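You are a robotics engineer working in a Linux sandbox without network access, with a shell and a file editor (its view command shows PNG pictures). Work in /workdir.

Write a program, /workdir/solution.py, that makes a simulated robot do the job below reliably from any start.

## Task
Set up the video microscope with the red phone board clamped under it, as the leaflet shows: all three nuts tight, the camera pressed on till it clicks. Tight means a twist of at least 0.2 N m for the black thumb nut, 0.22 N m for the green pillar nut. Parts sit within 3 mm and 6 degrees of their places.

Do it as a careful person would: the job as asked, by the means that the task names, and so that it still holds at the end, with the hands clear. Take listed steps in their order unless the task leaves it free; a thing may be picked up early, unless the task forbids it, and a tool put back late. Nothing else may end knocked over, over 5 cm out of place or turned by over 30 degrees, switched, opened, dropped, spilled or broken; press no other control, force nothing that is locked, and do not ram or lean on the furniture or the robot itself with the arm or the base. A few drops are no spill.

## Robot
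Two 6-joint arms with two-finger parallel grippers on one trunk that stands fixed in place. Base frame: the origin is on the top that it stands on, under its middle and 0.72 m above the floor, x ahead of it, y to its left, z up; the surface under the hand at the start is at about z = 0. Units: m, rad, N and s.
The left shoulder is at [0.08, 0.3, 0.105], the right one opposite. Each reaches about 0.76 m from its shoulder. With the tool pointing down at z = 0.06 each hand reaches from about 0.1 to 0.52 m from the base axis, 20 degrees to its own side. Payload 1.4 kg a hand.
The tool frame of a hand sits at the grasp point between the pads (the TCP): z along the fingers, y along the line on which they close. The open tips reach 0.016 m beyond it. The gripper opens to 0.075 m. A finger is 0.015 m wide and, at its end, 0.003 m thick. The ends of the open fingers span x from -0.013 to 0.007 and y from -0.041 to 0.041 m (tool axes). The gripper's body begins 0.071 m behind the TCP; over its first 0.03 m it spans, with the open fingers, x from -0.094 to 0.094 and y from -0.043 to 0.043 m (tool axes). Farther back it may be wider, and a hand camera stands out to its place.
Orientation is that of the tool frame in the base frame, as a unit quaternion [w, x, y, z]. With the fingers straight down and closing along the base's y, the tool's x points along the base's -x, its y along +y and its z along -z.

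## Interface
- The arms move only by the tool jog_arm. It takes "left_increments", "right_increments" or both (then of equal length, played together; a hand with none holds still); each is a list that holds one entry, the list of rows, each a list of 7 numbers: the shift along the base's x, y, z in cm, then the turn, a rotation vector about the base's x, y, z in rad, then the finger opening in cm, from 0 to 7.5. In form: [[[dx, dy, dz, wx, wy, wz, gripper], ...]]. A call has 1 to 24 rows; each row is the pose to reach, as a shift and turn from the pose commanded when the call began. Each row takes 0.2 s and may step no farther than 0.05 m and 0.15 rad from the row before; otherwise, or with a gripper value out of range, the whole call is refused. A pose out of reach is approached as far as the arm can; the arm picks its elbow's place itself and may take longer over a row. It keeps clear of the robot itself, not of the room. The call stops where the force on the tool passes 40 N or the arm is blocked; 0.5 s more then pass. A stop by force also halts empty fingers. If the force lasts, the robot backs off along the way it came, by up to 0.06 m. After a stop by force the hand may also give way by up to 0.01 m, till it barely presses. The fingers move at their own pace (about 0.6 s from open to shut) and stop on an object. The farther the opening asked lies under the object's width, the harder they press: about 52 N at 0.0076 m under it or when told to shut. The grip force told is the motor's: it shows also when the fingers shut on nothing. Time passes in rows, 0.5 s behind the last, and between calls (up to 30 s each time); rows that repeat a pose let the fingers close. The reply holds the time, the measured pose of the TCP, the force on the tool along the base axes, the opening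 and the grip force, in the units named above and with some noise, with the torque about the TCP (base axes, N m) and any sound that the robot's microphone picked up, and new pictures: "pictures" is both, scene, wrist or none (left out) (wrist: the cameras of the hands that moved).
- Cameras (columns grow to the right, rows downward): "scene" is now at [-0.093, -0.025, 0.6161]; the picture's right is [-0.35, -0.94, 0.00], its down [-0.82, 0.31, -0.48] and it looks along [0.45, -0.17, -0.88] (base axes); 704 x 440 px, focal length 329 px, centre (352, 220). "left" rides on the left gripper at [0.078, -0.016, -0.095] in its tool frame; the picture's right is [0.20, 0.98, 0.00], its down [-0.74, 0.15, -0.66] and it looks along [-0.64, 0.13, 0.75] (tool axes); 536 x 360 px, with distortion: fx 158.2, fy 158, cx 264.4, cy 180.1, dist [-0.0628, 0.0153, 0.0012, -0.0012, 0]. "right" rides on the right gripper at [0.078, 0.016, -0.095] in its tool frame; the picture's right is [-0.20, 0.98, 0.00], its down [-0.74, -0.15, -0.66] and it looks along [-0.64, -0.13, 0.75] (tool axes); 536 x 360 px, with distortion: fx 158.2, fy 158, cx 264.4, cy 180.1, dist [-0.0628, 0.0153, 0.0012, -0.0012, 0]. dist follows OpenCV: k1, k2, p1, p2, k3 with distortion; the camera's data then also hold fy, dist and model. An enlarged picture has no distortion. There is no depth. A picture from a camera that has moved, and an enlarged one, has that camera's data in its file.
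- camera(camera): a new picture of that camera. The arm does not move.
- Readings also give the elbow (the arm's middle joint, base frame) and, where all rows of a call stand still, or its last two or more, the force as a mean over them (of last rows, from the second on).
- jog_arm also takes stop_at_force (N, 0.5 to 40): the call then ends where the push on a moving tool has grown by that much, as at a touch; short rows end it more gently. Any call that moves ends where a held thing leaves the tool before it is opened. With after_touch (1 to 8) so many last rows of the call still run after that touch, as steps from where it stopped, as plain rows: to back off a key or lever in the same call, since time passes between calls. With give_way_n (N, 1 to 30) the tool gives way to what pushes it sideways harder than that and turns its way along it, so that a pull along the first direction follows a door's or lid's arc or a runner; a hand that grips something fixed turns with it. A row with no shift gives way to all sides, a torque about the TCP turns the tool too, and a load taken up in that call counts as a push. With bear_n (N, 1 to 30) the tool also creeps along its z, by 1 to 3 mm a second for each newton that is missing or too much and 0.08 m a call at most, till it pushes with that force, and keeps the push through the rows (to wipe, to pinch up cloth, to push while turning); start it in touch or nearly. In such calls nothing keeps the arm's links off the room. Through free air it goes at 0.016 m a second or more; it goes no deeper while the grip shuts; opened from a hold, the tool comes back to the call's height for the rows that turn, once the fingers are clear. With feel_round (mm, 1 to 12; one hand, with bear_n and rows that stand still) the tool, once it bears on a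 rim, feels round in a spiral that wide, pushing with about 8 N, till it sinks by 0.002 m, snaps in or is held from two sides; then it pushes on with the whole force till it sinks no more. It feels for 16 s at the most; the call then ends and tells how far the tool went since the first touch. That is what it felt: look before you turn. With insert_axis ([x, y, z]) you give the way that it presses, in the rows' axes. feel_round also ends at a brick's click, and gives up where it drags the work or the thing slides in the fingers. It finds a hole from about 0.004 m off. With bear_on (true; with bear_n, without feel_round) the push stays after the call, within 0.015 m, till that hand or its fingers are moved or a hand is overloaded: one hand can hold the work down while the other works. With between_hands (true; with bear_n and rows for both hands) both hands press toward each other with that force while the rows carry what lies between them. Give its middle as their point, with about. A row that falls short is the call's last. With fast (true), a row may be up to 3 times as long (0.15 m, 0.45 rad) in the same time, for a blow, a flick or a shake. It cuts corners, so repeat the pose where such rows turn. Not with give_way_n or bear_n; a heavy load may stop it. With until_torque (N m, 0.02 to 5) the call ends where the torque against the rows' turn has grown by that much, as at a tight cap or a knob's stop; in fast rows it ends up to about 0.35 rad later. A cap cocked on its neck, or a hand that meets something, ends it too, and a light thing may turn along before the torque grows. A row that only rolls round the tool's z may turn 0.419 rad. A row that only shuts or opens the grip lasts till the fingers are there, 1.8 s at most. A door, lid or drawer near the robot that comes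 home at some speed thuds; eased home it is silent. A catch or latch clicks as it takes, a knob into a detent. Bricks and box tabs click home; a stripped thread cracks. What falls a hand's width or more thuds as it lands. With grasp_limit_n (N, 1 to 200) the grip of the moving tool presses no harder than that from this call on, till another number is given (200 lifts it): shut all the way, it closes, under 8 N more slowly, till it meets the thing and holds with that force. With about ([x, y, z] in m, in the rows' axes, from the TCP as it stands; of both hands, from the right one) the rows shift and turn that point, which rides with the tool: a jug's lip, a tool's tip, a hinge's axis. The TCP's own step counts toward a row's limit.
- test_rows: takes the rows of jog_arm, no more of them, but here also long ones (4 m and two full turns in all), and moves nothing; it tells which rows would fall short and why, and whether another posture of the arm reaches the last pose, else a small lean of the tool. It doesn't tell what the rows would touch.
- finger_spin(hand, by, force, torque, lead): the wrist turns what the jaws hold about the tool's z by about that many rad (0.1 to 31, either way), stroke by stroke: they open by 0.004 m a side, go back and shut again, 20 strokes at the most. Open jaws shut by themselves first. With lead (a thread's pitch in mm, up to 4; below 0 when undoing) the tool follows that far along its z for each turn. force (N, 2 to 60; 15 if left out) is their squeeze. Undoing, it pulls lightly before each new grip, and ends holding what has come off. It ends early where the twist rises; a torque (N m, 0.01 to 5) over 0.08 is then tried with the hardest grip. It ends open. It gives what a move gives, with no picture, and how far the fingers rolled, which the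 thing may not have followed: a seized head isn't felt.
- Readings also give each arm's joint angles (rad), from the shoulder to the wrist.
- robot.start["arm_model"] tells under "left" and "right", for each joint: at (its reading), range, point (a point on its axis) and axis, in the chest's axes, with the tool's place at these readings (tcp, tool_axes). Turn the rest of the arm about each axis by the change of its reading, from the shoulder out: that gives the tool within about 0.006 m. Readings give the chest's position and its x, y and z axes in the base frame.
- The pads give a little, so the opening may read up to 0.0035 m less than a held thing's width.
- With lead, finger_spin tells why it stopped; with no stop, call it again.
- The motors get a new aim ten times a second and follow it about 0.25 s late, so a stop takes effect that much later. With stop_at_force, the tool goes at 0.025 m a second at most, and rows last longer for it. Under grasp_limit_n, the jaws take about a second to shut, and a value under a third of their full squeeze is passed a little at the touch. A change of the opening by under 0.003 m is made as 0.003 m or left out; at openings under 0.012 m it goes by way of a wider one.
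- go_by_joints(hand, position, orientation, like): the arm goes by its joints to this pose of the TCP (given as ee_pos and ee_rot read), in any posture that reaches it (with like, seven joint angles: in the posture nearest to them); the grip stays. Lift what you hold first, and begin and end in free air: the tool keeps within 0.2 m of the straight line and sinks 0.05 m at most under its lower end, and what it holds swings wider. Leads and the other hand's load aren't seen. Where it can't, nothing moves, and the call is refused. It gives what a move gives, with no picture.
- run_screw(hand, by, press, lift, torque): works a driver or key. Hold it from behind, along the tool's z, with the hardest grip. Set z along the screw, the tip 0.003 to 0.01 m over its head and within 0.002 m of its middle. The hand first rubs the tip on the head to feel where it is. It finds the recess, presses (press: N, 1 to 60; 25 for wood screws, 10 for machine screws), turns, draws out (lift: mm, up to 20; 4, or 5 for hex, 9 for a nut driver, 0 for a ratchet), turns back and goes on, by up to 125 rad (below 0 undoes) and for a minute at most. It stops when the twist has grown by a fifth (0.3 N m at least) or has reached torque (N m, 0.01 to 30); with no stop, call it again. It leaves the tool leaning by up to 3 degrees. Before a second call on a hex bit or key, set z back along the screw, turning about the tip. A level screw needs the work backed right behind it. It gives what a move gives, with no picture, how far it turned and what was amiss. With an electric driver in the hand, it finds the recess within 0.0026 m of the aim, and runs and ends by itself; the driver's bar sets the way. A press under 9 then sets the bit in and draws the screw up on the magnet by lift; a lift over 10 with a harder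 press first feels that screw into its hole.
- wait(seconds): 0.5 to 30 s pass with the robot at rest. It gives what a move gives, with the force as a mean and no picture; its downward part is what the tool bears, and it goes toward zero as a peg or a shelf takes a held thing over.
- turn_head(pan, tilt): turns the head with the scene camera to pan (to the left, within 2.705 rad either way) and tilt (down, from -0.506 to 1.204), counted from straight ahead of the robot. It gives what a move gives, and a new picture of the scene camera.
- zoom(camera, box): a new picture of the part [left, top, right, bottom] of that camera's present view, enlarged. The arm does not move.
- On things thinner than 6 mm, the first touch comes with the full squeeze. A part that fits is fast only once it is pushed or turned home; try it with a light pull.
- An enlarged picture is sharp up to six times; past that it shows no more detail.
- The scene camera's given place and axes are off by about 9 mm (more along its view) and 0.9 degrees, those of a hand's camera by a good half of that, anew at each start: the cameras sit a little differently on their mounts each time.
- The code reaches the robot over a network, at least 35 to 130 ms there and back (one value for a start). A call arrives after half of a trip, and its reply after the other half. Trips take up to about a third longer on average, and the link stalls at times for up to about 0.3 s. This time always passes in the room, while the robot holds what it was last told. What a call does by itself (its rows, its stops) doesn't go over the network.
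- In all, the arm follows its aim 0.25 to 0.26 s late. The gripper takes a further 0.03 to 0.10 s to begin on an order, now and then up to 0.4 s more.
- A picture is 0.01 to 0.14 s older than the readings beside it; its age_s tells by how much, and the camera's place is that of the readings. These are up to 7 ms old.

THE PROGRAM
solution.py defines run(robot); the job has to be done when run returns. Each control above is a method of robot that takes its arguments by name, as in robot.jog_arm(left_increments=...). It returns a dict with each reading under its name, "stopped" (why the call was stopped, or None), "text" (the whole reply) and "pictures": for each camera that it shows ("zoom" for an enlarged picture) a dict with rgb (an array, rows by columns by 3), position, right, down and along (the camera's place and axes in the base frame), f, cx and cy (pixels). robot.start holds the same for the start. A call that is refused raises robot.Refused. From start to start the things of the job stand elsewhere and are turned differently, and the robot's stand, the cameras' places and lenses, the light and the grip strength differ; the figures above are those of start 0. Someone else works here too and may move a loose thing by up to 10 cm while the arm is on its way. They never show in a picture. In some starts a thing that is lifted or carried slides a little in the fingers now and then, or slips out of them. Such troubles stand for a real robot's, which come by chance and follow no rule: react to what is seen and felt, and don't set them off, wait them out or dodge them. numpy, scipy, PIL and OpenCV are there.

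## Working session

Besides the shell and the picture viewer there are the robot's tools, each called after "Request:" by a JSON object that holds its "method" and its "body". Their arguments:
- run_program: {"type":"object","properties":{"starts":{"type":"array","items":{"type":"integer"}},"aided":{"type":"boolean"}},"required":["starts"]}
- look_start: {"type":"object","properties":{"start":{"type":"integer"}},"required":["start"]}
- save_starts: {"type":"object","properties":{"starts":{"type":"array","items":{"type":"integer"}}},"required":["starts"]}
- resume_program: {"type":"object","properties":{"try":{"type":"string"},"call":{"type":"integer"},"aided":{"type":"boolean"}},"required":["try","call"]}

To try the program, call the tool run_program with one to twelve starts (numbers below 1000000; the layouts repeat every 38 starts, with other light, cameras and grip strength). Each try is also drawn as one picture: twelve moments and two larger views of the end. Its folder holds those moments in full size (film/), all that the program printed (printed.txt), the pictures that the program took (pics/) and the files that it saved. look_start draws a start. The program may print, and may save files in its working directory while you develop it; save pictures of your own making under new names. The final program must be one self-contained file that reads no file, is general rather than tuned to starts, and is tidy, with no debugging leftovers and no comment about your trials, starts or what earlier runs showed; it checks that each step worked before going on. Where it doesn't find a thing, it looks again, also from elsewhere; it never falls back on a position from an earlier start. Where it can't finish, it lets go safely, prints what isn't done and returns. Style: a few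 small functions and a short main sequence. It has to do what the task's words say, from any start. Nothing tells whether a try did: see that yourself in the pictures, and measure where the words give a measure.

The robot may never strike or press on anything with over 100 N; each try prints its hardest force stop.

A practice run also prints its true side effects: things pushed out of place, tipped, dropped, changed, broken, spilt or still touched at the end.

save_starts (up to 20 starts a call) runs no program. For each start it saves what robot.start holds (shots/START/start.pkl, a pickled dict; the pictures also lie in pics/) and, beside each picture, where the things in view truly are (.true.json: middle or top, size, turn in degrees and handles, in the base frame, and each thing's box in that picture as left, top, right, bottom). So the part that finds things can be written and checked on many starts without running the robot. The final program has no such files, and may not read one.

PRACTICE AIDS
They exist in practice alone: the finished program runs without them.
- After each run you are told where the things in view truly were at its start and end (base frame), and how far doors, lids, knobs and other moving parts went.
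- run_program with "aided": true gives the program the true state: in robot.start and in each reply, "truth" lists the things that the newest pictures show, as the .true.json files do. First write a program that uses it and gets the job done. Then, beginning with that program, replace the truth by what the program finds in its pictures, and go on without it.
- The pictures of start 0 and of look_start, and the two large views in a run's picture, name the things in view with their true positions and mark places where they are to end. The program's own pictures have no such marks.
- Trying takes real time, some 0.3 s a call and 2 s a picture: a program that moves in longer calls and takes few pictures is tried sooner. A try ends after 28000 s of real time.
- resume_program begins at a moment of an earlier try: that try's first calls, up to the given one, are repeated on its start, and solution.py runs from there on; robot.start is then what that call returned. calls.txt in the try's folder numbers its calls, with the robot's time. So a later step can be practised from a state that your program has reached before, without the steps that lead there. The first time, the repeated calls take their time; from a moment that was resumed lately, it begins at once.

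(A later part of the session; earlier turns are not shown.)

```bash
cd /workdir && cat dev/src/50_arm.py dev/src/60_bench.py
```

```text
# ---------------------------------------------------------------- arms and cameras

JOINT_ERROR = np.array([0.015, 0.015, 0.018, 0.035, 0.035, 0.05])     # how far the joints may be from their readings
JOINT_PLAY = np.array([0.004, 0.002, 0.002, 0.003, 0.003, 0.004])     # and how far that changes from move to move
PARKED = np.array([0.0, -0.8, 1.3, 0.7, 0.0, 0.0])
STIFFNESS = np.array([80, 80, 80, 10, 10, 10]) * 1000.0                # of the joints, in N mm per rad
SHAKE = 0.011, -0.009, 0.007, -0.005, 0.0035, -0.002, 0, 0
WIDE_OPEN, FULL_SQUEEZE = 75.0, 200


class Stopped(Trouble):
    """A move ended before its last row."""


class Arm:
    """One arm. Its poses and joint angles are true ones, as far as they are known, not those that it reads."""

    def __init__(self, robot, belief, hand):
        self.robot, self.belief, self.hand = robot, belief, hand
        self.errors, self.slot = np.zeros(12), belief.claim(self, np.diag(np.r_[JOINT_ERROR, JOINT_PLAY] ** 2))
        self.read(robot.start)
        self.aim, self.opening, self.held = self.reading, WIDE_OPEN, None
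        self.camera = Camera(robot, belief, hand, self, spread(4.5, 0.006))

    def read(self, reply):
        j, mirror = reply[self.hand + '_joint angles'], -SIDE[self.hand]
        q = np.array([mirror * j[0], j[1], j[3], j[4], mirror * (j[5] - PI / 2), mirror * j[6]])
        J, miss = jacobian(self.hand, q)[:3], 1000 * np.array(reply[self.hand + '_ee_pos']) - fk(self.hand, q)[:3, 3]
        self.reading = q + J.T @ np.linalg.solve(J @ J.T + np.eye(3) * 200 ** 2, miss)
        self.width, self.squeeze = 1000 * reply[self.hand + '_width'], reply[self.hand + '_grasp_force']
        self.force = np.array(reply.get(self.hand + '_mean force', reply[self.hand + '_ft_force']))
        self.torque = np.array(reply[self.hand + '_torque'])

    @property
    def offset(self):
        return self.errors[:6] + self.errors[6:]

    @property
    def q(self):
        return self.reading + self.offset

    @property
    def T(self):
        return fk(self.hand, self.q)

    @property
    def aimed(self):
        """Where the tool would come to rest if nothing held it back."""
        return fk(self.hand, self.aim + self.offset)

    def nudge(self, change):
        self.errors = self.errors + change

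    def slope(self):
        H = np.zeros((6, Belief.SIZE))
        H[:, self.slot] = np.tile(jacobian(self.hand, self.q), 2)
        return H

    def leeway(self, q):
        """How far the joints are from their ends."""
        return min((q - self.offset - Q_LOW).min(), (Q_HIGH - q + self.offset).min())

    def solve(self, T, margin=0.02):
        q = ik(self.hand, T)
        return q if q is not None and self.leeway(q) > margin and q[2] > 0.45 else None

    def take(self, reply):
        """Takes in the readings after a move."""
        before = self.reading
        self.read(reply)
        kept = 0.9 * np.exp(-np.abs(self.reading - before) / 0.04)
        self.errors[6:] *= kept
        self.belief.fade(slice(self.slot.start + 6, self.slot.stop), kept, np.diag(JOINT_PLAY ** 2 * (1 - kept ** 2)))

    def send(self, path, **options):
        """Runs through these joint angles, one row each."""
        for start in range(0, len(path), 24):
            aims, begin = [q - self.offset for q in path[start:start + 24]], fk(self.hand, self.aim)
            rows = [[*map(float, gap(begin, fk(self.hand, q)) * (0.1, 0.1, 0.1, 1, 1, 1)), self.opening / 10] for q in aims]
            reply = self.robot.jog_arm(**{self.hand + '_increments': [rows]}, **options)
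            self.take(reply)
            self.aim = aims[-1]
            if reply['stopped'] or 'out of reach' in reply['text']:
                self.aim = self.reading
                raise Stopped(reply['stopped'] or 'a pose was out of reach')

    def along(self, T, step=25.0, turn=0.1, start=None):
        """Joint angles on the straight line to T."""
        start = self.aimed if start is None else start
        way = gap(start, T)
        count = int(max(norm(way[:3]) / step, norm(way[3:]) / turn)) + 1
        path = [self.solve(moved(start, way * (k + 1) / count), -0.01) for k in range(count)]
        if any(q is None for q in path):
            raise Trouble('a pose is out of reach')
        return path

    def line(self, T, step=25.0, **options):
        self.send(self.along(T, step), **options)

    def swing(self, *stops):
        """Goes straight in joint angles from each stop to the next, slowing down at each."""
        path = [self.aim + self.offset]
        for stop in stops:
            steps = joint_steps(self.hand, path[-1], stop, 32.0, 0.13)
            path += [(3 * steps[0] + steps[1]) / 4, *steps[1:-1], (steps[-2] + 3 * stop) / 4, stop]
        self.send(path[1:])

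    def settle(self, T, within=0.8):
        """Goes to T through free air. A dying shake at the end keeps friction from leaving an error."""
        for _ in range(3):
            path = self.along(T, 12.0)
            self.send(path + [path[-1] + shake for shake in SHAKE])
            miss = norm(gap(self.T, T)[:3])
            self.aim = self.aim + (self.reading - self.aim) * min(0.1 + miss / 4, 0.9)
            if miss < within:
                break

    def relax(self):
        """Stops pushing."""
        self.line(self.T, 6.0)

    def grip(self, opening, squeeze=FULL_SQUEEZE):
        self.opening = opening
        self.send([self.aim + self.offset] * (3 if squeeze == FULL_SQUEEZE else 8), grasp_limit_n=squeeze)

    def bodies(self, q):
        """The arm at those joint angles, as shapes with their poses; the fingers come first, the foot last."""
        shoulder, elbow, _, _, T = links(self.hand, q)
        return [(fingers(round(self.width), 1.5), T), (PALM, T), (FORE_LINK, pose(elbow, rz(q[0]) @ ry(q[1] + q[2]))),
                (UPPER_LINK, pose(shoulder, rz(q[0]) @ ry(q[1]))), (FOOT, pose((60, 300 * SIDE[self.hand], 0)))]

    def balls(self, q, opening):
        """Balls that fill the arm at those joint angles, six for its links first."""
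        _, elbow, wrist, _, T = links(self.hand, q)
        hand = hand_balls(round(opening))
        return np.r_[np.c_[np.linspace(elbow, wrist, 6), np.linspace(55, 42, 6)], np.c_[apply(T, hand[:, :3]), hand[:, 3]]]


def joint_steps(hand, a, b, step, turn):
    """Joint angles from a to b, close enough that the tool goes and turns no farther than that between two."""
    speeds = [jacobian(hand, a + (b - a) * share) @ (b - a) for share in (0, 0.25, 0.5, 0.75, 1)]
    count = max(max(norm(v[:3]) / step, norm(v[3:]) / turn, np.abs(b - a).max() / 0.2) for v in speeds)
    return list(np.linspace(a, b, int(count) + 2))


class Camera(Frame):
    def __init__(self, robot, belief, name, parent, cov):
        self.robot, self.name, self.lens = robot, name, robot.start['pictures'][name]
        super().__init__(belief, parent, inv(parent.T) @ View(self.lens).told, cov)
        self.size = np.array(self.lens['rgb'].shape[1::-1])

    def pixels(self, points):
        """Where the points lie in its whole picture."""
        v = apply(inv(self.T), points)
        v = np.clip(v[:, :2] / np.maximum(v[:, 2:], 1.0), -2, 2)
        k1, k2 = self.lens['dist'][:2] if 'dist' in self.lens else (0, 0)
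        r2 = dots(v, v)[:, None]
        return v * (1 + k1 * r2 + k2 * r2 ** 2) * self.lens['f'] + (self.lens['cx'], self.lens['cy'])

    def enlarge(self, corner, size):
        box = [int(round(v)) for v in (*corner, *(corner + size))]
        return self.robot.zoom(camera=self.name, box=box)['pictures']['zoom']

    def zoom(self, points, margin=8.0):
        """An enlarged picture of the points."""
        pixels = np.clip(self.pixels(points), 0, self.size)
        lo, hi = pixels.min(0), pixels.max(0)
        margin *= self.lens['f'] / norm(np.mean(points, 0) - self.T[:3, 3])
        size = self.size * np.clip(((hi - lo + 2 * margin) / self.size).max(), 1 / 6, 0.8)
        return View(self.enlarge(np.clip((lo + hi - size) / 2, 0, self.size - size), size), self.T)


class Head(Camera):
    """The scene camera; it rides on the pose that the robot tells for it."""

    def __init__(self, robot, belief):
        neck = Frame(belief, None, View(robot.start['pictures']['scene']).told, spread(0, 0))
        super().__init__(robot, belief, 'scene', neck, spread(8.0, 0.012))

    def turn(self, pan, tilt=1.0):
        picture = self.robot.turn_head(pan=pan, tilt=tilt)['pictures']['scene']
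        self.parent.local = View(picture).told
        self.loosen(spread(0.2, 0.0005))
        return picture

    def mosaic(self, pan, points, times=3):
        """The whole view at that pan, pieced together from enlarged pictures where the points lie."""
        whole = self.turn(pan)
        plain = cv2.resize(np.ascontiguousarray(whole['rgb']), None, fx=times, fy=times)
        whole = dict(whole, rgb=plain.copy(), **{key: whole[key] * times for key in ('f', 'cx', 'cy')})
        pixels, tile = self.pixels(points), self.size / times
        for cell in np.unique(pixels[((pixels > 0) & (pixels < self.size)).all(1)] // tile, axis=0):
            part = self.enlarge(np.clip(cell * tile - 2, 0, self.size - tile - 4), tile + 4)
            k = whole['f'] / part['f']
            M = np.c_[np.eye(2) * k, [whole[c] - 0.5 - k * (part[c] - 0.5) for c in ('cx', 'cy')]]
            piece = cv2.warpAffine(np.dstack([part['rgb'], np.ones(part['rgb'].shape[:2])]), M, plain.shape[1::-1])
            filled = piece[..., 3] > 0.999
            exposure = plain[filled].mean(0) / piece[filled, :3].mean(0)
            whole['rgb'][filled] = np.minimum(piece[filled, :3] * exposure, 255)
        return View(whole, self.T)

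    def recall(self, view):
        """Takes the head to stand as it did for that view."""
        self.parent.local = view.told
        view.T = self.T

    def face(self, point):
        """Turns to the point, unless that is well in view."""
        if np.abs(self.pixels(point[None])[0] / self.size - 0.5).max() > 0.33:
            way = point - self.T[:3, 3]
            self.turn(math.atan2(way[1], way[0]), float(np.clip(math.atan2(-way[2], norm(way[:2])), 0.6, 1.15)))


# ---------------------------------------------------------------- the bench: things, looking and finding a way

ROUND = 24                                        # the symmetry given to round things
ON_TABLE = spread((25, 25, 0.1), (0.001, 0.001, 0.2))
MODEL_ERROR = spread(0.12, 0.003)


class Thing(Frame):
    """Something with a shape. It lies at height rest till it is moved, and looks the same after each 1/symmetry turn."""

    def __init__(self, belief, name, shape, symmetry=1, rest=0.0):
        super().__init__(belief, None, pose(), spread(0, 0))
        self.name, self.shape, self.symmetry, self.rest, self.found = name, shape, symmetry, rest, False

    @property
    def middle(self):
        return apply(self.T, self.shape.middle)

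    @property
    def corners(self):
        return apply(self.T, self.shape.corners)

    def turns(self):
        return [pose(R=rz(2 * PI * k / self.symmetry)) for k in range(self.symmetry)]


class Clutter:
    """How far points are from whatever else stands about: all that could lie behind pixels which don't show bare mat."""
    CELL, CORNER, COUNT = 10.0, np.array([-400.0, -1100.0, 0.0]), (140, 220, 72)

    def __init__(self, surveys):
        cells = np.stack(np.meshgrid(*map(np.arange, self.COUNT), indexing='ij'), -1)[:, :, :30] * self.CELL + self.CORNER
        free, mat = np.zeros(cells.shape[:3], bool), np.zeros(cells.shape[:2], bool)
        for survey in surveys:
            bare = cv2.morphologyEx(survey.mat.astype(np.uint8), cv2.MORPH_OPEN, np.ones((7, 7))) > 0
            clear = cv2.morphologyEx((bare | survey.covered).astype(np.uint8), cv2.MORPH_CLOSE, np.ones((5, 5))) > 0
            pixels = survey.view.project(cells)
            inside = survey.view.inside(pixels)
            free |= inside & (survey.lookup(clear, pixels) | survey.lookup(survey.robot, pixels) & (cells[..., 0] < 150))
            mat |= inside[..., 0] & survey.lookup(bare, pixels[:, :, 0])
        labels, _ = ndimage.label(ndimage.binary_opening(mat))
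        rows = np.argwhere(labels == np.bincount(labels[labels > 0]).argmax())
        table = cv2.fillConvexPoly(np.zeros(mat.shape, np.uint8), cv2.convexHull(np.r_[rows, rows * (0, 1)][:, ::-1].astype(np.int32)), 1)
        height = np.where(free.any(2), np.minimum((free.argmax(2) + 1) // 2, 8), self.COUNT[2])
        height[cells[:, :, 0, 0] < 20] = 0
        self.height = ndimage.median_filter(np.where(table, height, self.COUNT[2]), 2)
        self.room = self.CELL * ndimage.distance_transform_edt(np.arange(self.COUNT[2]) >= self.height[..., None]).astype(np.float32)

    def distance(self, points):
        return ndimage.map_coordinates(self.room, ((points - self.CORNER) / self.CELL).T, order=1, mode='nearest')


class Bench:
    def __init__(self, robot):
        self.robot, self.belief = robot, Belief()
        self.arms = [Arm(robot, self.belief, hand) for hand in SIDE]
        self.head = Head(robot, self.belief)
        self.things, self.clutter = [], None
        self.jaws = Thing(self.belief, 'fingers', None)

    def add(self, thing):
        self.things.append(thing)
        return thing

    def scene(self, *without):
        return [(thing.shape, thing.T) for thing in self.things if thing.found and thing not in without]

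    def robot_bodies(self):
        return [body for arm in self.arms for body in arm.bodies(arm.q)] + [MAST]

    def see(self, view, camera, thing, least=0.45, others=None):
        """Fits the thing to the view and, if it is there, learns from that; tells whether it is."""
        view.T = camera.T
        if others is None:
            others = self.scene(thing) + (self.robot_bodies() if camera is self.head else camera.parent.bodies(camera.parent.q)[:1])
        fit = locate(view, thing.shape, thing.T, thing.doubt(camera) + MODEL_ERROR, others)
        return fit.count >= 12 and fit.score >= least and self.learn(camera, thing, fit)

    def learn(self, camera, thing, fit):
        """Takes in a fit, allowing for a model that is a little off, most of all in the distance that its size tells."""
        carry, sight = lever(fit.T[:3, 3] - fit.middle), np.r_[fit.middle - camera.T[:3, 3], 0, 0, 0] * 0.12 / thing.shape.radius
        soften = np.linalg.inv(np.eye(6) + fit.info @ (carry @ MODEL_ERROR @ carry.T + np.outer(sight, sight)))
        self.belief.observe(thing.slope(camera), soften @ fit.info, soften @ (fit.pull + fit.info @ gap(thing.T, fit.T)))
        return True

    def look(self, camera, things, points=None, margin=8.0):
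        """Takes one picture of the things, or of those points of them; gives those that it shows where they should be."""
        points = np.concatenate([thing.corners for thing in things]) if points is None else points
        if camera is self.head:
            camera.face(points.mean(0))
        view = camera.zoom(points, margin)
        return [thing for thing in things if self.see(view, camera, thing)]

    def clearance(self, arm, path, opening, load=None, without=()):
        """The least room round the arm, and round a load (points in the tool frame), at each of these joint angles."""
        balls = np.array([arm.balls(q, opening) for q in path])
        if load is not None:
            balls = np.concatenate([balls, [np.c_[apply(fk(arm.hand, q), load), np.zeros(len(load))] for q in path]], 1)
        radius = balls[..., 3] + np.minimum(0.3 * balls[..., 3], 5)
        room = np.minimum(balls[..., 2] + 6, self.clutter.distance(balls[..., :3].reshape(-1, 3)).reshape(radius.shape) + 6) - radius
        other = self.arms[arm is self.arms[0]]
        for bodies, extra in ((self.scene(*without), 0), ([*other.bodies(PARKED), arm.bodies(PARKED)[-1], MAST], 6)):
            for shape, T in bodies:
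                local = apply(inv(T), balls[..., :3])
                near = ((local > shape.lo - radius[..., None] - 40) & (local < shape.hi + radius[..., None] + 40)).all(-1)
                room[near] = np.minimum(room[near], shape.distance(local[near]) - radius[near] - extra)
        for k, q in enumerate(path):
            upper = apply(inv(pose(links(arm.hand, q)[0], rz(q[0]) @ ry(q[1]))), balls[k, 6:, :3])
            room[k, 6:] = np.minimum(room[k, 6:], UPPER_LINK.distance(upper) - radius[k, 6:] - 6)
        return np.minimum(room.min(1), 40)

    def travel(self, arm, q):
        """Takes the arm to those joint angles, with the other one out of the way."""
        for other in self.arms:
            if other is not arm:
                self.park(other)
        arm.swing(*Route(self, arm, q).find())

    def park(self, arm):
        if np.abs(arm.q - PARKED).max() > 0.15:
            arm.swing(*Route(self, arm, PARKED).find())


class Route:
    """The search for a way along which an arm, with what it holds, can swing to a goal."""

    def __init__(self, bench, arm, goal):
        self.bench, self.arm, self.ends = bench, arm, [arm.aim + arm.offset, goal]
        self.load = None if arm.held is None else apply(arm.held.local, arm.held.shape.points[::len(arm.held.shape.points) // 70])
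        self.chance, self.checked = np.random.default_rng(0), {}
        self.tight = self.room(self.ends) - 2

    def room(self, path):
        arm = self.arm
        room = self.bench.clearance(arm, path, arm.width if arm.held else max(arm.width, arm.opening), self.load, [arm.held])
        return np.where([arm.leeway(q) > 0.015 and q[2] > 0.44 for q in path], room, np.minimum(room, 0))

    def tips(self, path):
        return np.array([fk(self.arm.hand, q)[:3, 3] for q in path])

    def free(self, path):
        """Where there is room enough; near its ends the way may be as tight as they are."""
        away = np.linalg.norm(self.tips(path)[:, None] - self.tips(self.ends), axis=2)
        return self.room(path) > np.minimum((self.tight + 0.15 * away).min(1), 22)

    def climb(self, q):
        """Short steps from q toward ever more room."""
        steps = []
        for _ in range(10):
            J = jacobian(self.arm.hand, q) * np.array([[1], [1], [1], [160], [160], [160]])
            tries = q + (unit(self.chance.normal(size=(40, 6)) + (0, 0, 1, 0, 0, 0)) * 22) @ J @ np.linalg.inv(J.T @ J + 900 * np.eye(6))
            room = self.room(tries)
            q = tries[room.argmax()]
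            steps.append(q)
            if room.max() > 34:
                break
        return steps

    def shortest(self, nodes):
        """The shortest chain of nodes from the first to the second with all its links free, or None."""
        spots = np.c_[np.array(nodes) * (60, 60, 60, 60, 60, 40), self.tips(nodes)]
        cost = np.linalg.norm(spots[:, None] - spots, axis=2) ** 1.05 + 40
        while True:
            for (a, b), free in self.checked.items():
                cost[a, b] = cost[b, a] = cost[a, b] if free else np.inf
            before, chain = dijkstra(cost, indices=1, return_predecessors=True)[1], [0]
            if before[0] < 0:
                return None
            while chain[-1] != 1:
                chain.append(before[chain[-1]])
            for link in zip(chain, chain[1:]):
                if link not in self.checked:
                    self.checked[link] = self.free(joint_steps(self.arm.hand, nodes[link[0]], nodes[link[1]], 12.0, 0.1)).all()
                if not self.checked[link]:
                    break
            else:
                return [nodes[k] for k in chain[1:]]

    def find(self):
        nodes = list(self.ends)
        for attempt in range(4):
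            stops = []
            for end in self.ends:
                steps = self.climb(end)
                tucked = np.r_[steps[-1][0], -0.45, 1.2, 1.2, 0, steps[-1][5]]
                stops += steps + [steps[-1] + share * (tucked - steps[-1]) - (0, rise, 0, 0, 0, 0) + self.chance.normal(0, 0.1 * attempt, 6)
                                  for share in (0, 0.2, 0.45, 0.9) for rise in (0, 0.15, 0.35) if share or rise]
            nodes += [q for q, free in zip(stops, self.free(stops)) if free]
            way = self.shortest(nodes)
            if way:
                return way
        raise Trouble('there is no clear way for the arm')
```

```bash
cd /workdir && cat dev/src/70_plan.py dev/src/80_survey.py dev/src/85_skills.py
```

```text
# ---------------------------------------------------------------- choosing a hand and a grasp

TILTS = np.radians([-30, -20, -10, 0, 10, 20, 30, 40, 50, 60])
PAD = np.array([(x, 0, z) for x in np.linspace(-7, 7, 8) for z in np.linspace(-8, TIP, 17)])
STANDOFF = 32.0                                   # how far the hand stays back before and after a grasp


@dataclass(frozen=True)
class Pinch:
    """Where a part can be held: between faces that far apart across a level direction, with the tips down to low."""
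    width: float
    low: float
    high: float
    across: float = 0.0
    at: tuple = (0.0, 0.0)
    cost: float = 0.0
    squeeze: float = FULL_SQUEEZE

    def tool(self, side, tilt):
        """The tool's pose in the part's frame; its fingers lean by tilt about the line on which they close."""
        R = rz(self.across + side * PI / 2) @ ry(PI - tilt)
        pad = PAD @ R.T
        bottom = pad[:, 2].min()
        middle = pad[pad[:, 2] - bottom < self.high - self.low].mean(0)
        return pose((self.at[0] - middle[0], self.at[1] - middle[1], self.low - bottom), R)


@dataclass
class Seat:
    """Where a part belongs on a host. It first meets its guide entry mm higher, and may be let go below let_go mm."""
    host: Thing
    local: np.ndarray
    entry: float
    let_go: float = 0.0
    twist: float = 0.0

    @property
    def T(self):
        return self.local if self.host is None else self.host.T @ self.local


class Part(Thing):
    def __init__(self, belief, name, shape, symmetry, pinches, seat, rest=0.0):
        super().__init__(belief, name, shape, symmetry, rest)
        self.pinches, self.seat, self.seated = pinches, seat, False


@dataclass
class Plan:
    arm: Arm
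    pinch: Pinch
    grasp: np.ndarray                             # the tool's pose in the part's frame
    cost: float
    pick_turn: np.ndarray = None                  # which of the part's like sides faces the hand, where it lies
    seat_turn: np.ndarray = None                  # and on its seat
    drop: float = 0.0                             # how far above the seat the hand has to let go
    sweep: float = 0.0                            # how far it can turn a nut clockwise from there


def backed(T, distance):
    return T @ pose((0, 0, -distance))


def strain(bench, arm, poses, opening, without=()):
    """A cost for taking the tool through these poses; infinite if it can't be done."""
    path = [arm.solve(T) for T in poses]
    if any(q is None for q in path):
        return np.inf
    room = bench.clearance(arm, [ik(arm.hand, lifted(T, 2.0)) if T[2, 3] < 60 else q for T, q in zip(poses, path)], opening, without=without).min()
    leeway, stretch = min(arm.leeway(q) for q in path), min(q[2] for q in path)
    if room < 0.5:
        return np.inf
    return max(0, 1 - room / 6) + max(0, 1 - leeway / 0.15) + max(0, 0.9 - stretch) + 0.2 * abs(path[0][4]) + 0.05 * abs(path[0][5])


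def pick_cost(bench, part, T, plan):
    tool = T @ plan.grasp
    return strain(bench, plan.arm, [tool, backed(tool, STANDOFF / 2), backed(tool, STANDOFF), lifted(tool, STANDOFF)], plan.pinch.width + 13)


def seat_cost(bench, part, seat, T, plan):
    """A cost for setting the part down at T from above, and the height at which it has to be let go."""
    tool, opening = T @ plan.grasp, plan.pinch.width + 8
    entering = strain(bench, plan.arm, [lifted(tool, seat.entry + rise) for rise in (0, 14)], opening, [part])
    for drop in np.arange(0, seat.let_go + 0.1, 12) if entering < np.inf else ():
        low = lifted(tool, drop)
        cost = strain(bench, plan.arm, [low, backed(low, STANDOFF), lifted(tool, (drop + seat.entry) / 2)], opening, [part])
        if cost < np.inf:
            return max(entering, cost) + 0.012 * drop, drop
    return np.inf, 0.0


def seatings(bench, part, seat):
    """All ways to hold the part that let a hand set it on that seat, the best first."""
    plans = []
    for arm, pinch, side, tilt in product(bench.arms, part.pinches, (1, -1)[:1 + part.symmetry % 2], TILTS):
        plan = Plan(arm, pinch, pinch.tool(side, tilt), pinch.cost + (0.5 * tilt if tilt > 0 else -2 * tilt))
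        costs, drops = np.array([seat_cost(bench, part, seat, seat.T @ turn, plan) for turn in part.turns()]).T
        best, cost = costs.argmin(), costs.min()
        if seat.twist:
            cost, best, steps = min((costs[np.arange(k - n, k + 1)].mean() + 4 / n, k, n) for k in range(ROUND) for n in range(2, 9))
            plan.sweep = steps * 2 * PI / ROUND
        plan.seat_turn, plan.drop = part.turns()[best], drops[best]
        plan.cost += cost
        if cost < np.inf:
            plans.append(plan)
    return sorted(plans, key=lambda plan: plan.cost)


def best_pick(bench, part, plans):
    """The best of these plans for the part as it lies, or None."""
    best = None
    for plan in plans:
        if best and plan.cost > best.cost:
            break
        for turn in part.turns():
            cost = plan.cost + pick_cost(bench, part, part.T @ turn, plan)
            if cost < (best.cost if best else np.inf):
                best = replace(plan, cost=cost, pick_turn=turn)
    return best


def kit(bench):
    """The stand, and the parts in the order of the leaflet."""
    def part(name, shape, symmetry, pinches, host, place, entry, let_go=0.0, turn=0.0, rest=0.0, twist=0.0):
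        return bench.add(Part(bench.belief, name, shape, symmetry, pinches, Seat(host, pose(place, rz(turn)), entry, let_go, twist), rest))

    def on_pillar(name, shape, symmetry, pinches, z):
        return part(name, shape, symmetry, pinches, stand, (PILLAR_X, 0, z), PILLAR_TOP - z, max(150 - z, 0))

    def by_ring(width, high):
        return [Pinch(width, 2, high, across, (-PILLAR_X, 0), 1.2) for across in np.radians([45, 67, 90, 113, 135])]

    stand = bench.add(Thing(bench.belief, 'stand', STAND))
    cradle = part('teal cradle', CRADLE, 2, [Pinch(56, 0.6, 5, squeeze=9)], stand, (0, 0, 16), 5)
    part('red phone board', BOARD, 1, [Pinch(40, -1.0, 1.7)], cradle, (0, 0, 5), 2, rest=8)
    sides = ('left', STUD_Y, 0), ('right', -STUD_Y, PI)
    for side, y, turn in sides:
        part(f'{side} gold clamp', CLAMP, 1, [Pinch(20, 1, 8), Pinch(49, 2, 8, PI / 2, (0, -0.5), 0.3)], stand, (0, y, 22.6), STUD_TOP - 22.6, turn=turn)
    for side, y, _ in sides:
        part(f'{side} thumb nut', THUMB_NUT, ROUND, [Pinch(26.2, 5, 15)], stand, (0, y, 30.6), STUD_TOP - 30.6, twist=0.2)
    on_pillar('long spacer', LONG_SPACER, 4, [Pinch(30, 37, 55), Pinch(30, 10, 55)], 16)
    on_pillar('ring lamp', LAMP, 1, [Pinch(30, 4, 22, PI / 2), *by_ring(58, 16)], 71)
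    on_pillar('orange spacer', SHORT_SPACER, 4, [Pinch(30, 3, 20)], 93)
    focus = on_pillar('focus arm', FOCUS_ARM, 1, [Pinch(30, 22, 40, PI / 2, (3, 0)), *by_ring(52, 18)], 113)
    bracket = on_pillar('monitor bracket', BRACKET, 1, [Pinch(30, 2, 24), Pinch(20.8, 2, 24, 0, (0, -45), 0.4)], 153)
    part('washer', WASHER, ROUND, [Pinch(32, 0.4, 5)], stand, (PILLAR_X, 0, 177), PILLAR_TOP - 177)
    part('green nut', PILLAR_NUT, ROUND, [Pinch(34.2, 5, 15)], stand, (PILLAR_X, 0, 182), PILLAR_TOP - 182, twist=0.22)
    lens = part('zoom lens', LENS, ROUND, [Pinch(44, 44, 66)], focus, (-PILLAR_X, 0, -17), 35)
    part('blue camera', CAMERA, ROUND, [Pinch(44, 8, 36)], lens, (0, 0, 75.5), 10.5)
    part('monitor', MONITOR, 1, [Pinch(14, low, 78, 0, (0, y), 0.004 * abs(y)) for low in (55, 24) for y in (0, 35, -35)],
         bracket, (0, -84.3, 5), 19, rest=4)
    return stand, bench.things[1:]


# ---------------------------------------------------------------- getting to know the bench

def rise(arm):
    """Takes a hand from where it starts up and back over its own foot."""
    (x, y, _), path, T = arm.T[:3, 3], [], arm.T
    for height, tilt in ((135, 0.05), (175, 0.2), (220, 0.38), (290, 0.65)):
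        start, T = T, pose((x, y, height), ry(PI - tilt))
        path += arm.along(T, start=start)
    arm.send(path)
    arm.swing(PARKED)


def mark(bench, thing, surveys):
    thing.found = True
    for survey in surveys:
        bench.head.recall(survey.view)
        survey.explain(thing.shape, thing.T)


def spot(bench, thing, surveys):
    """Looks for the thing in these wide views, of which the last is the newest; tells whether it is found."""
    finds = []
    for survey in surveys:
        bench.head.recall(survey.view)
        merit, fit = survey.find(thing.shape, pose((0, 0, thing.rest)), thing.symmetry, bench.scene(thing) + bench.robot_bodies())
        finds.append((merit, fit, survey))
    merit, fit, survey = max(finds, key=lambda find: find[0])
    if merit > 0.25:
        bench.head.recall(survey.view)
        thing.put(None, pose((*fit.T[:2, 3], thing.rest), rz(yaw_of(fit.T))), ON_TABLE)
        bench.learn(bench.head, thing, fit)
        for other in surveys:
            bench.head.recall(other.view)
            if other is not survey:
                bench.see(other.view, bench.head, thing, 0.6)
        mark(bench, thing, surveys)
    return merit > 0.25


def survey_table(bench, stand):
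    """Finds the stand and all parts, the coloured and the large ones first, and maps what else stands about."""
    surveys = [Survey(bench.head.mosaic(pan, TABLE_GRID), bench.robot_bodies()) for pan in (0.5, -0.6)]
    for thing in sorted(bench.things, key=lambda t: (t is not stand, np.ptp(t.shape.solids[0].colour) < 60, -t.shape.radius)):
        if not spot(bench, thing, surveys):
            raise Trouble(f'the {thing.name} is not to be seen')
        if thing.rest:
            holder = bench.add(Thing(bench.belief, 'holder', HOLDER if thing.shape is MONITOR else BLOCK, 2))
            holder.put(thing, lifted(thing.T, -thing.rest), spread(0.5, 0.005))
            holder.attach(None)
            mark(bench, holder, surveys)
    bench.clutter = Clutter(surveys)


def see_fingers(bench, arm):
    """Learns how the hand's camera sits from a picture of the fingers."""
    jaws = bench.jaws
    jaws.shape = fingers(round(arm.width, 1))
    jaws.put(arm, arm.T, spread(0.1, 0.001))
    return bench.see(arm.camera.zoom(jaws.corners[jaws.shape.corners[:, 2] > -50]), arm.camera, jaws, 0.35, [])


def viewpoints(bench, arm, stand, count):
    """Unlike joint angles, all in free air, at which the hand's camera has the stand before it."""
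    choices = []
    for q in np.random.default_rng(0).uniform((-1.4, -0.5, 0.9, 0, -0.6, -1.2), (1.4, 0.7, 2.2, 1.3, 0.6, 1.2), (3000, 6)):
        T = fk(arm.hand, q)
        x, y, z = apply(inv(T @ arm.camera.local), stand.middle)
        if 110 < T[2, 3] < 260 and T[2, 2] < -0.5 and abs(x) < 0.7 * z and abs(y) < 0.45 * z:
            choices.append((norm((x, y, z)), q))
    choices = [q for _, q in sorted(choices, key=lambda choice: choice[0])[:150]]
    choices = [q for q, room in zip(choices, bench.clearance(arm, choices, WIDE_OPEN)) if room > 38][:40]
    chosen = choices[:1]
    while len(chosen) < count:
        chosen.append(max(choices, key=lambda q: min(norm(q - other) for other in chosen)))
    return chosen


def calibrate(bench, stand):
    """Learns where the hands and cameras truly are, from views of the stand and of the fingers."""
    bench.look(bench.head, [stand])
    for arm in bench.arms:
        see_fingers(bench, arm)
        for q in viewpoints(bench, arm, stand, 4):
            bench.travel(arm, q)
            bench.look(arm.camera, [stand])
            see_fingers(bench, arm)
# ---------------------------------------------------------------- picking and placing

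def in_hand(local):
    """How far a part at that pose in the tool frame may have slid between the fingers."""
    return lever(local[:3, 3]) @ spread((0.8, 0.2, 0.8), (0.006, 0.02, 0.006)) @ lever(local[:3, 3]).T


def take_hold(part, plan):
    """Shuts the fingers on the part, which centres it between them."""
    arm = plan.arm
    arm.grip(0, plan.pinch.squeeze)
    if abs(arm.width + 1 - plan.pinch.width) > 3.5:
        raise Trouble(f'the fingers did not shut on the {part.name}')
    x, _, z, _, pitch, _ = gap(pose(), inv(part.T @ plan.grasp) @ arm.T)
    local = inv(plan.grasp @ pose((x, 0, z), ry(pitch)))
    part.put(arm, arm.T @ local, in_hand(local))
    arm.held = part


def fetch(bench, part, plan):
    """Picks the part up from where it lies."""
    arm = plan.arm
    part.local = part.local @ plan.pick_turn
    arm.opening = min(plan.pinch.width + 13, WIDE_OPEN)
    bench.travel(arm, ik(arm.hand, backed(part.T @ plan.grasp, STANDOFF)))
    for distance in (14, 0):
        part.loosen(spread((1, 1, 0), (0, 0, 0.02)))
        if not bench.look(arm.camera, [part]):
            raise Trouble(f'the {part.name} is not where it was')
        arm.settle(backed(part.T @ plan.grasp, distance), 1.2 + distance)
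    take_hold(part, plan)
    arm.line(lifted(arm.aimed, STANDOFF), 8.0)
    bench.look(arm.camera, [part])


def watch(bench, part, seat):
    """Looks at the held part and what it is to go on, from the hand and from the head."""
    spot, arm = seat.T[:3, 3] + UP * seat.entry, part.parent
    marks = [t for t in bench.things if t.shape is STAND or getattr(t, 'seated', False) and t.shape.distance(apply(inv(t.T), spot[None]))[0] < 45]
    bench.look(arm.camera, marks[:1])
    part.loosen(in_hand(part.local))
    near = np.r_[part.corners, spot + np.array([(-20, -20, -15), (20, 20, -15), (-20, 20, -15), (20, -20, -15)])]
    return [part in bench.look(camera, [*marks, part], near) for camera in (arm.camera, bench.head)]


def over(part, goal, height):
    """The tool's pose that holds the part that high over its goal."""
    return lifted(goal, height) @ inv(part.local)


def lower(arm, part, goal, end):
    """Lets the part down till it is end mm over its goal, with a light push and, where it catches, a growing wiggle."""
    caught = 0
    while caught < 5:
        height = part.T[2, 3] - goal[2, 3]
        if height < end + 0.8:
            return True
        start, tool = arm.aimed, over(part, goal, max(height - 10, end - 3))
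        path = arm.along(tool, 1.5)
        for k in range(16 if caught else 0):
            swing = 0.9 * caught * min(1, (k + 1) / 3, (15 - k) / 5)
            shift = np.array([math.cos(k * 1.2), math.sin(k * 1.2), 0, 0, 0, 0.012 * math.cos(k * 2.1)]) * swing
            path.append(ik(arm.hand, moved(lifted(goal, max(height - 5, end - 3)), shift) @ inv(part.local)))
        arm.send([q + 0.007 * (-1) ** k for k, q in enumerate(path)] + path[-1:])
        caught = caught + 1 if part.T[2, 3] - goal[2, 3] > height - 1.5 else 0
    return False


def let_go(arm, part, plan, host):
    arm.relax()
    part.attach(host)
    arm.held = None
    arm.grip(plan.pinch.width + 8)


def deliver(bench, part, plan, seat):
    """Carries the held part to its seat and lowers it there."""
    arm = plan.arm
    bench.travel(arm, ik(arm.hand, over(part, seat.T @ plan.seat_turn, seat.entry + 14)))
    for rise in (4, 3):
        watch(bench, part, seat)
        arm.settle(over(part, seat.T @ plan.seat_turn, seat.entry + rise))
    if not lower(arm, part, seat.T @ plan.seat_turn, plan.drop):
        raise Trouble(f'the {part.name} does not go down')


def check(bench, part, plan, seat):
    arm = plan.arm
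    arm.line(backed(arm.aimed, STANDOFF), 8.0)
    part.put(seat.host, seat.T @ plan.seat_turn, spread((0.5, 0.5, 1 + plan.drop / 3), 0.01))
    seen = bench.look(arm.camera, [seat.host, part]) + bench.look(bench.head, [part])
    part.seated = part in seen
```

```bash
cd /workdir && cat dev/exp/dbg.py dev/exp/main1.py dev/go.py dev/build.py dev/ck.py
```

```text
# ---- development instrumentation
import pickle, time, base64, zlib, traceback, sys
np.set_printoptions(precision=2,suppress=True,linewidth=200)
class D: calls=0; log=open('dbg.txt','w'); n=0; pics=True; truth={}; t=0; bench=None; last=None
def L(*a): print(f'[{D.calls} {D.t:.0f}s]',*a,file=D.log,flush=True)
class Spy:
    def __init__(s,r): s.__dict__['r']=r
    def __getattr__(s,k):
        f=getattr(s.r,k)
        if not callable(f) or k=='Refused': return f
        def g(**kw):
            o=f(**kw); D.calls+=1; D.t=o.get('time',D.t)
            if k!='zoom': D.last=o
            if o.get('stopped') or (k!='zoom' and any(w in o['text'] for w in ('sound','out of reach','click','thud','crack'))): L('TEXT',k,o.get('stopped'),'|',[l for l in o['text'].split('\n') if not l.startswith(('left_','right_','chest','head','time'))])
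            return o
        return g
def overlay(view,items,others=()):
    im=np.clip(view.rgb,0,255).astype('u1')[:,:,::-1].copy()
    for k,(shape,T) in enumerate(items):
        e=Edges(view,shape,T,[it for j,it in enumerate(items) if j!=k]+list(others))
        if len(e.local)==0: continue
        px,off,w=e.peaks(T,5); good=(w*np.exp(-0.5*(off/1.3)**2)).max(1)>0.3
        for u,g in zip(px,good): cv2.circle(im,(int(round(u[0])),int(round(u[1]))),1,(0,255,0) if g else (0,0,255),-1)
    return im
def fmt(g): return '('+' '.join(f'{v:.1f}' for v in g[:3])+' | '+' '.join(f'{math.degrees(v):.1f}' for v in g[3:])+')'
_locate=locate
def locate(view,shape,T,cov,others):
    f=_locate(view,shape,T,cov,others); D.fit=(f,T,cov,others); return f
_see=Bench.see
def see(self,view,camera,thing,*a,**k):
    before=inv(camera.T)@thing.T; T0=thing.T
    ok=_see(self,view,camera,thing,*a,**k); f,T,cov,others=D.fit; D.n+=1
    L(f'see#{D.n} {camera.name[0]} {thing.name}: {"ok" if ok else "NO"} sc {f.score:.2f} n {f.count} moved',fmt(gap(T,f.T)),'sd',fmt(np.sqrt(np.diag(cov))),f'px/mm {view.scale(thing.middle):.1f}')
    if ok and camera.name and thing.name!='fingers' and view.rgb.shape[1]<1000:
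        nm=lambda sh: next((k for k,v in SHAPES.items() if v is sh),None) or ('fingers',sh.solids[0].corners[:,1].min()*2-6,1.5)
        with open('obs.pkl','ab') as fo: pickle.dump(dict(n=D.n,name=thing.name,shape=nm(thing.shape),cam=camera.name,jpg=cv2.imencode('.jpg',np.clip(view.rgb,0,255).astype('u1'),[1,95])[1],f=view.f,centre=view.centre,C=view.T,T=f.T,cov=cov,others=[(nm(sh),U) for sh,U in others]),fo)
    if D.pics:
        im=overlay(view,[(thing.shape,f.T)],others); cv2.putText(im,f'{D.n} {thing.name} {f.score:.2f}',(4,16),0,0.55,(255,0,255),2); cv2.imwrite(f's{D.n:04d}.jpg',im,[1,85])
    return ok
Bench.see=see
_find=Survey.find
def find(self,*a,**k):
    m,f=_find(self,*a,**k); L(f'  find merit {m:.2f}',f.T[:3,3].round() if f else None); return m,f
Survey.find=find
TRUTH={'teal board cradle':('cradle',90,(0,0)),'red phone board':('board',90,(0,0)),'gold board clamp':('clamp',-90,(0,-0.5)),'black thumb nut':('thumb',0,(0,0)),'green pillar nut':('green',0,(0,0)),
'thick silver washer':('washer',0,(0,0)),'long black spacer':('long',0,(0,0)),'short orange spacer':('orange',0,(0,0)),'white ring lamp':('lamp',90,(-48.5,0)),'grey focus arm':('focus',90,(-47,0)),
'black monitor bracket':('bracket',90,(0,-64)),'black zoom lens':('lens',0,(0,0)),'blue microscope camera':('camera',0,(0,0)),'small white monitor':('monitor',90,(0,0))}
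def truth_pose(t):
    n,dy,m=TRUTH[t['name']]; R=rz(math.radians(t['yaw']+dy)); p=1000*np.array(t['centre'],float); p[2]=1000*t['foot_top_z'][0]
    return n,pose(p-R@[m[0],m[1],0],R)
def key_of(p): return next((k for k in ('holder','cradle','board','clamp','thumb','green','washer','long','orange','lamp','focus','bracket','lens','camera','monitor') if k in p.name),'')
def compare(bench,things):
    tr=[truth_pose(t) for t in bench.robot.camera(camera='scene').get('truth',[]) if t['name'] in TRUTH]
    for p in things:
        c=[T for n,T in tr if n==key_of(p)]
        if c:
            T=min(c,key=lambda T:norm(T[:3,3]-p.T[:3,3])); e=gap(T,p.T); s=2*PI/p.symmetry; e[5]=(yaw_of(p.T)-yaw_of(T)+s/2)%s-s/2; e[3:5]=0
            L('TRUTH',p.name,'at',T[:3,3].round(),'err',fmt(e))
SHAPES={k:v for k,v in globals().items() if isinstance(v,Shape)}
def save(name,state):
    import io
    class P(pickle.Pickler):
        def persistent_id(s,o):
            if isinstance(o,Spy): return 'robot'
            if isinstance(o,Shape): return next((k for k,v in SHAPES.items() if v is o),'STAND')
            if isinstance(o,dict) and hasattr(o.get('rgb'),'shape'): return ('lens',{k:(v if k!='rgb' else v.shape) for k,v in o.items()})
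            if isinstance(o,Clutter): return ('clutter',o.height.astype('u1'))
            if type(o).__module__==Bench.__module__ and False: return None
            if isinstance(o,type) and o.__module__==Bench.__module__: return ('class',o.__name__)
    f=io.BytesIO(); P(f,2).dump(state); open(f'ck_{name}_{D.calls}.z','wb').write(zlib.compress(f.getvalue())); L('CHECKPOINT',name,D.calls)
def restore(robot,blob):
    import io
    cache={}
    class U(pickle.Unpickler):
        def persistent_load(s,i):
            if i=='robot': return robot
            if isinstance(i,str): return SHAPES[i]
            if i[0]=='class': return globals()[i[1]]
            if i[0]=='lens': return dict(i[1],rgb=np.zeros(i[1]['rgb'],'u1'))
            c=Clutter.__new__(Clutter); c.height=i[1].astype(int); c.room=c.CELL*ndimage.distance_transform_edt(np.arange(c.COUNT[2])>=c.height[...,None]).astype(np.float32); return c
    bench,stand,parts=U(io.BytesIO(zlib.decompress(base64.b64decode(blob)))).load()
    class B:
        belief=Belief(); things=[]
        def add(s,t): s.things.append(t); return t
    for p,n in zip(parts,kit(B())[1]):
        host=p.seat.host; p.pinches=n.pinches; p.seat=replace(n.seat,host=host)
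        for k,v in n.__dict__.items(): p.__dict__.setdefault(k,v)
    return bench,stand,parts
def errs(bench):
    for a in bench.arms: L(a.hand,'joint err mrad',(a.errors[:6]*1000).round(),'sd',(1000*np.sqrt(np.diag(bench.belief.P)[a.slot][:6])).round(),'cam',a.camera.local[:3,3])
    L('head',fmt(gap(np.eye(4),bench.head.local)))

_settle=Arm.settle
def settle(self,T,*a,**k):
    n=D.calls; _settle(self,T,*a,**k); L('  settle',self.hand[0],D.calls-n,'calls, miss',fmt(gap(T,self.T)),'F',self.force)
Arm.settle=settle
_grip=Arm.grip
def grip(self,*a,**k):
    _grip(self,*a,**k); L('  grip',a,f'width {self.width:.1f} squeeze {self.squeeze}')
Arm.grip=grip
def plan_str(part,pl): return f"{pl.arm.hand} pinch {part.pinches.index(pl.pinch)} tilt {math.degrees(math.asin(-pl.grasp[2,0])):.0f} drop {pl.drop:.0f} sweep {math.degrees(pl.sweep):.0f} cost {pl.cost:.1f}"
def snap(bench,name,pts,cam=None):
    v=(cam or bench.head).zoom(pts,15); cv2.imwrite(name+'.jpg',np.clip(v.rgb,0,255).astype('u1')[:,:,::-1])
_lower=lower
def lower(arm,part,goal,end):
    _s=arm.send
    def send(path,**k):
        _s(path,**k); L('    lower: part-goal',fmt(gap(goal,part.T)),'aim-tool',fmt(gap(arm.T,arm.aimed)),'F',arm.force,len(path),'rows')
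    arm.send=send
    try: return _lower(arm,part,goal,end)
    finally: del arm.send
def fit_part(bench,part):
    plan=best_pick(bench,part,seatings(bench,part,part.seat))
    if plan is None: raise Trouble('no plan for '+part.name)
    L('=====',part.name,plan_str(part,plan)); seat=part.seat
    fetch(bench,part,plan); L('in hand',fmt(gap(inv(plan.grasp),part.local))); deliver(bench,part,plan,seat); L('in hand',fmt(gap(inv(plan.grasp),part.local)))
    let_go(plan.arm,part,plan,seat.host); check(bench,part,plan,seat); L('RESULT',part.name,part.seated,fmt(gap(seat.T@plan.seat_turn,part.T)))
def run(robot):
    robot=Spy(robot)
    try:
        if BLOB: bench,stand,parts=restore(robot,BLOB); D.calls=CALL
        else:
            bench=Bench(robot); stand,parts=kit(bench)
            for a in bench.arms: rise(a)
            survey_table(bench,stand); calibrate(bench,stand)
        for k,part in enumerate(parts):
            if part.seated or k not in TODO: continue
            save(str(k),(bench,stand,parts)); fit_part(bench,part)
        save('end',(bench,stand,parts))
    except Exception: L(traceback.format_exc()); print(traceback.format_exc()[-400:])
def screw(bench,part,plan,seat):
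    arm=plan.arm; goal=seat.T@plan.seat_turn
    z=part.T[2,3]-goal[2,3]; total=0
    for k in range(STROKES):
        n=int(plan.sweep/0.13)+1
        at=lambda a,h: ik(arm.hand,lifted(goal,h)@pose(R=rz(-a))@inv(local))
        local=part.local if k==0 else inv(plan.grasp)
        try:
            arm.send([at(a,z-2.5) for a in np.linspace(0,plan.sweep,n+1)]+[at(plan.sweep,z-2.5)],until_torque=0.15); stop=False
        except Stopped: stop=True
        T=arm.T@local; total+=(yaw_of(goal)-yaw_of(T))%(2*PI); z=T[2,3]-goal[2,3]
        L(f'stroke {k} total {total:.2f} z {z:.2f} xy',gap(goal,T)[:2],'torque',arm.torque,'F',arm.force,'w',round(arm.width,1))
        if k==0: let_go(arm,part,plan,seat.host)
        else: arm.relax(); arm.opening=plan.pinch.width+8; arm.send([arm.aim+arm.offset]*2)
        local=inv(plan.grasp); a0=(yaw_of(goal)-yaw_of(T)+1)%(2*PI)-1
        path=[at(a,z) for a in np.linspace(a0,0,n+1)]; arm.send(path+[path[-1]+s for s in SHAKE])
        if k%4==0 or stop:
            part.put(seat.host,lifted(goal,z),spread((.3,.3,1.5),.005)); bench.look(arm.camera,[seat.host,part],part.corners,30); z=part.T[2,3]-goal[2,3]; L('   seen z',round(z,2))
        if stop: break
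        arm.opening=0; arm.send([arm.aim+arm.offset]*3)
def fit_part(bench,part):
    plan=best_pick(bench,part,seatings(bench,part,part.seat))
    if plan is None: raise Trouble('no plan for '+part.name)
    L('=====',part.name,plan_str(part,plan)); seat=part.seat
    fetch(bench,part,plan); L('in hand',fmt(gap(inv(plan.grasp),part.local)))
    try: deliver(bench,part,plan,seat)
    except Trouble:
        if not seat.twist and 'camera' not in part.name: raise
    L('in hand',fmt(gap(inv(plan.grasp),part.local)))
    if seat.twist: screw(bench,part,plan,seat); plan.arm.held=None
    else: let_go(plan.arm,part,plan,seat.host)
    check(bench,part,plan,seat); L('RESULT',part.name,part.seated,fmt(gap(seat.T@plan.seat_turn,part.T)))
    for t in bench.robot.camera(camera=plan.arm.hand).get('truth',[]):
        if TRUTH.get(t['name'],[0])[0]==key_of(part) and norm(1000*np.array(t['centre'])-part.middle)<25: L('TRUE',t['centre'],t['foot_top_z'],t['yaw'])
"""go.py MAIN 'python settings' [checkpoint file]"""
import sys,base64,subprocess,re
t='BLOB=None\n'
if len(sys.argv)>3: t=f"BLOB={base64.b64encode(open(sys.argv[3],'rb').read())!r}\nCALL={re.findall(r'_(\d+)\.z',sys.argv[3])[0]}\n"
open('/tmp/cfg.py','w').write(t+sys.argv[2]+'\n')
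subprocess.run(['python3','/workdir/dev/build.py','/workdir/dev/exp/dbg.py',f'/workdir/dev/exp/{sys.argv[1]}.py','/tmp/cfg.py'])
"""build.py [experiment.py ...]: solution.py = dev/src/*.py (+ experiment files, which may redefine run)"""
import glob, sys
text=''.join(open(f).read() for f in sorted(glob.glob('/workdir/dev/src/*.py'))).rstrip()+'\n'
for f in sys.argv[1:]: text+='\n\n'+open(f).read()
compile(text,'solution.py','exec'); open('/workdir/solution.py','w').write(text); print(len(text.split('\n')),'lines')
exec(open('/workdir/dev/lib.py').read())
os.chdir('/tmp'); exec(open('/workdir/dev/exp/dbg.py').read()); os.chdir('/workdir')
class Rob: pass
def load_ck(f): return restore(Rob(),base64.b64encode(open(f,'rb').read()))
def load_obs(run):
    out=[]
    with open(run+'/obs.pkl','rb') as f:
        while True:
            try: o=pickle.load(f)
            except EOFError: break
            C=o['C']; o['view']=View(dict(rgb=cv2.imdecode(o['jpg'],1),f=o['f'],cx=o['centre'][0]+.5,cy=o['centre'][1]+.5,position=C[:3,3]/1000,right=C[:3,0],down=C[:3,1],along=C[:3,2]))
            o['others']=[(SHAPES[n] if isinstance(n,str) else fingers(round(n[1]),n[2]),U) for n,U in o['others'] if isinstance(n,str) or 0<=n[1]<80]; out.append(o)
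    return out
def big(view,items,others=(),up=2,gamma=1):
    im=cv2.resize(np.clip(255*(np.clip(view.rgb,0,255)/255)**gamma,0,255).astype('u1')[:,:,::-1],None,fx=up,fy=up,interpolation=cv2.INTER_CUBIC)
    for shape,T in items:
        e=Edges(view,shape,T,others)
        if not len(e.local): continue
        px,off,w=e.peaks(T,5); good=(w*np.exp(-0.5*(off/1.3)**2)).max(1)>0.3
        for u,g in zip((px+.5)*up-.5,good): cv2.circle(im,(int(round(u[0])),int(round(u[1]))),1,(0,255,0) if g else (0,0,255),-1)
    return im
```

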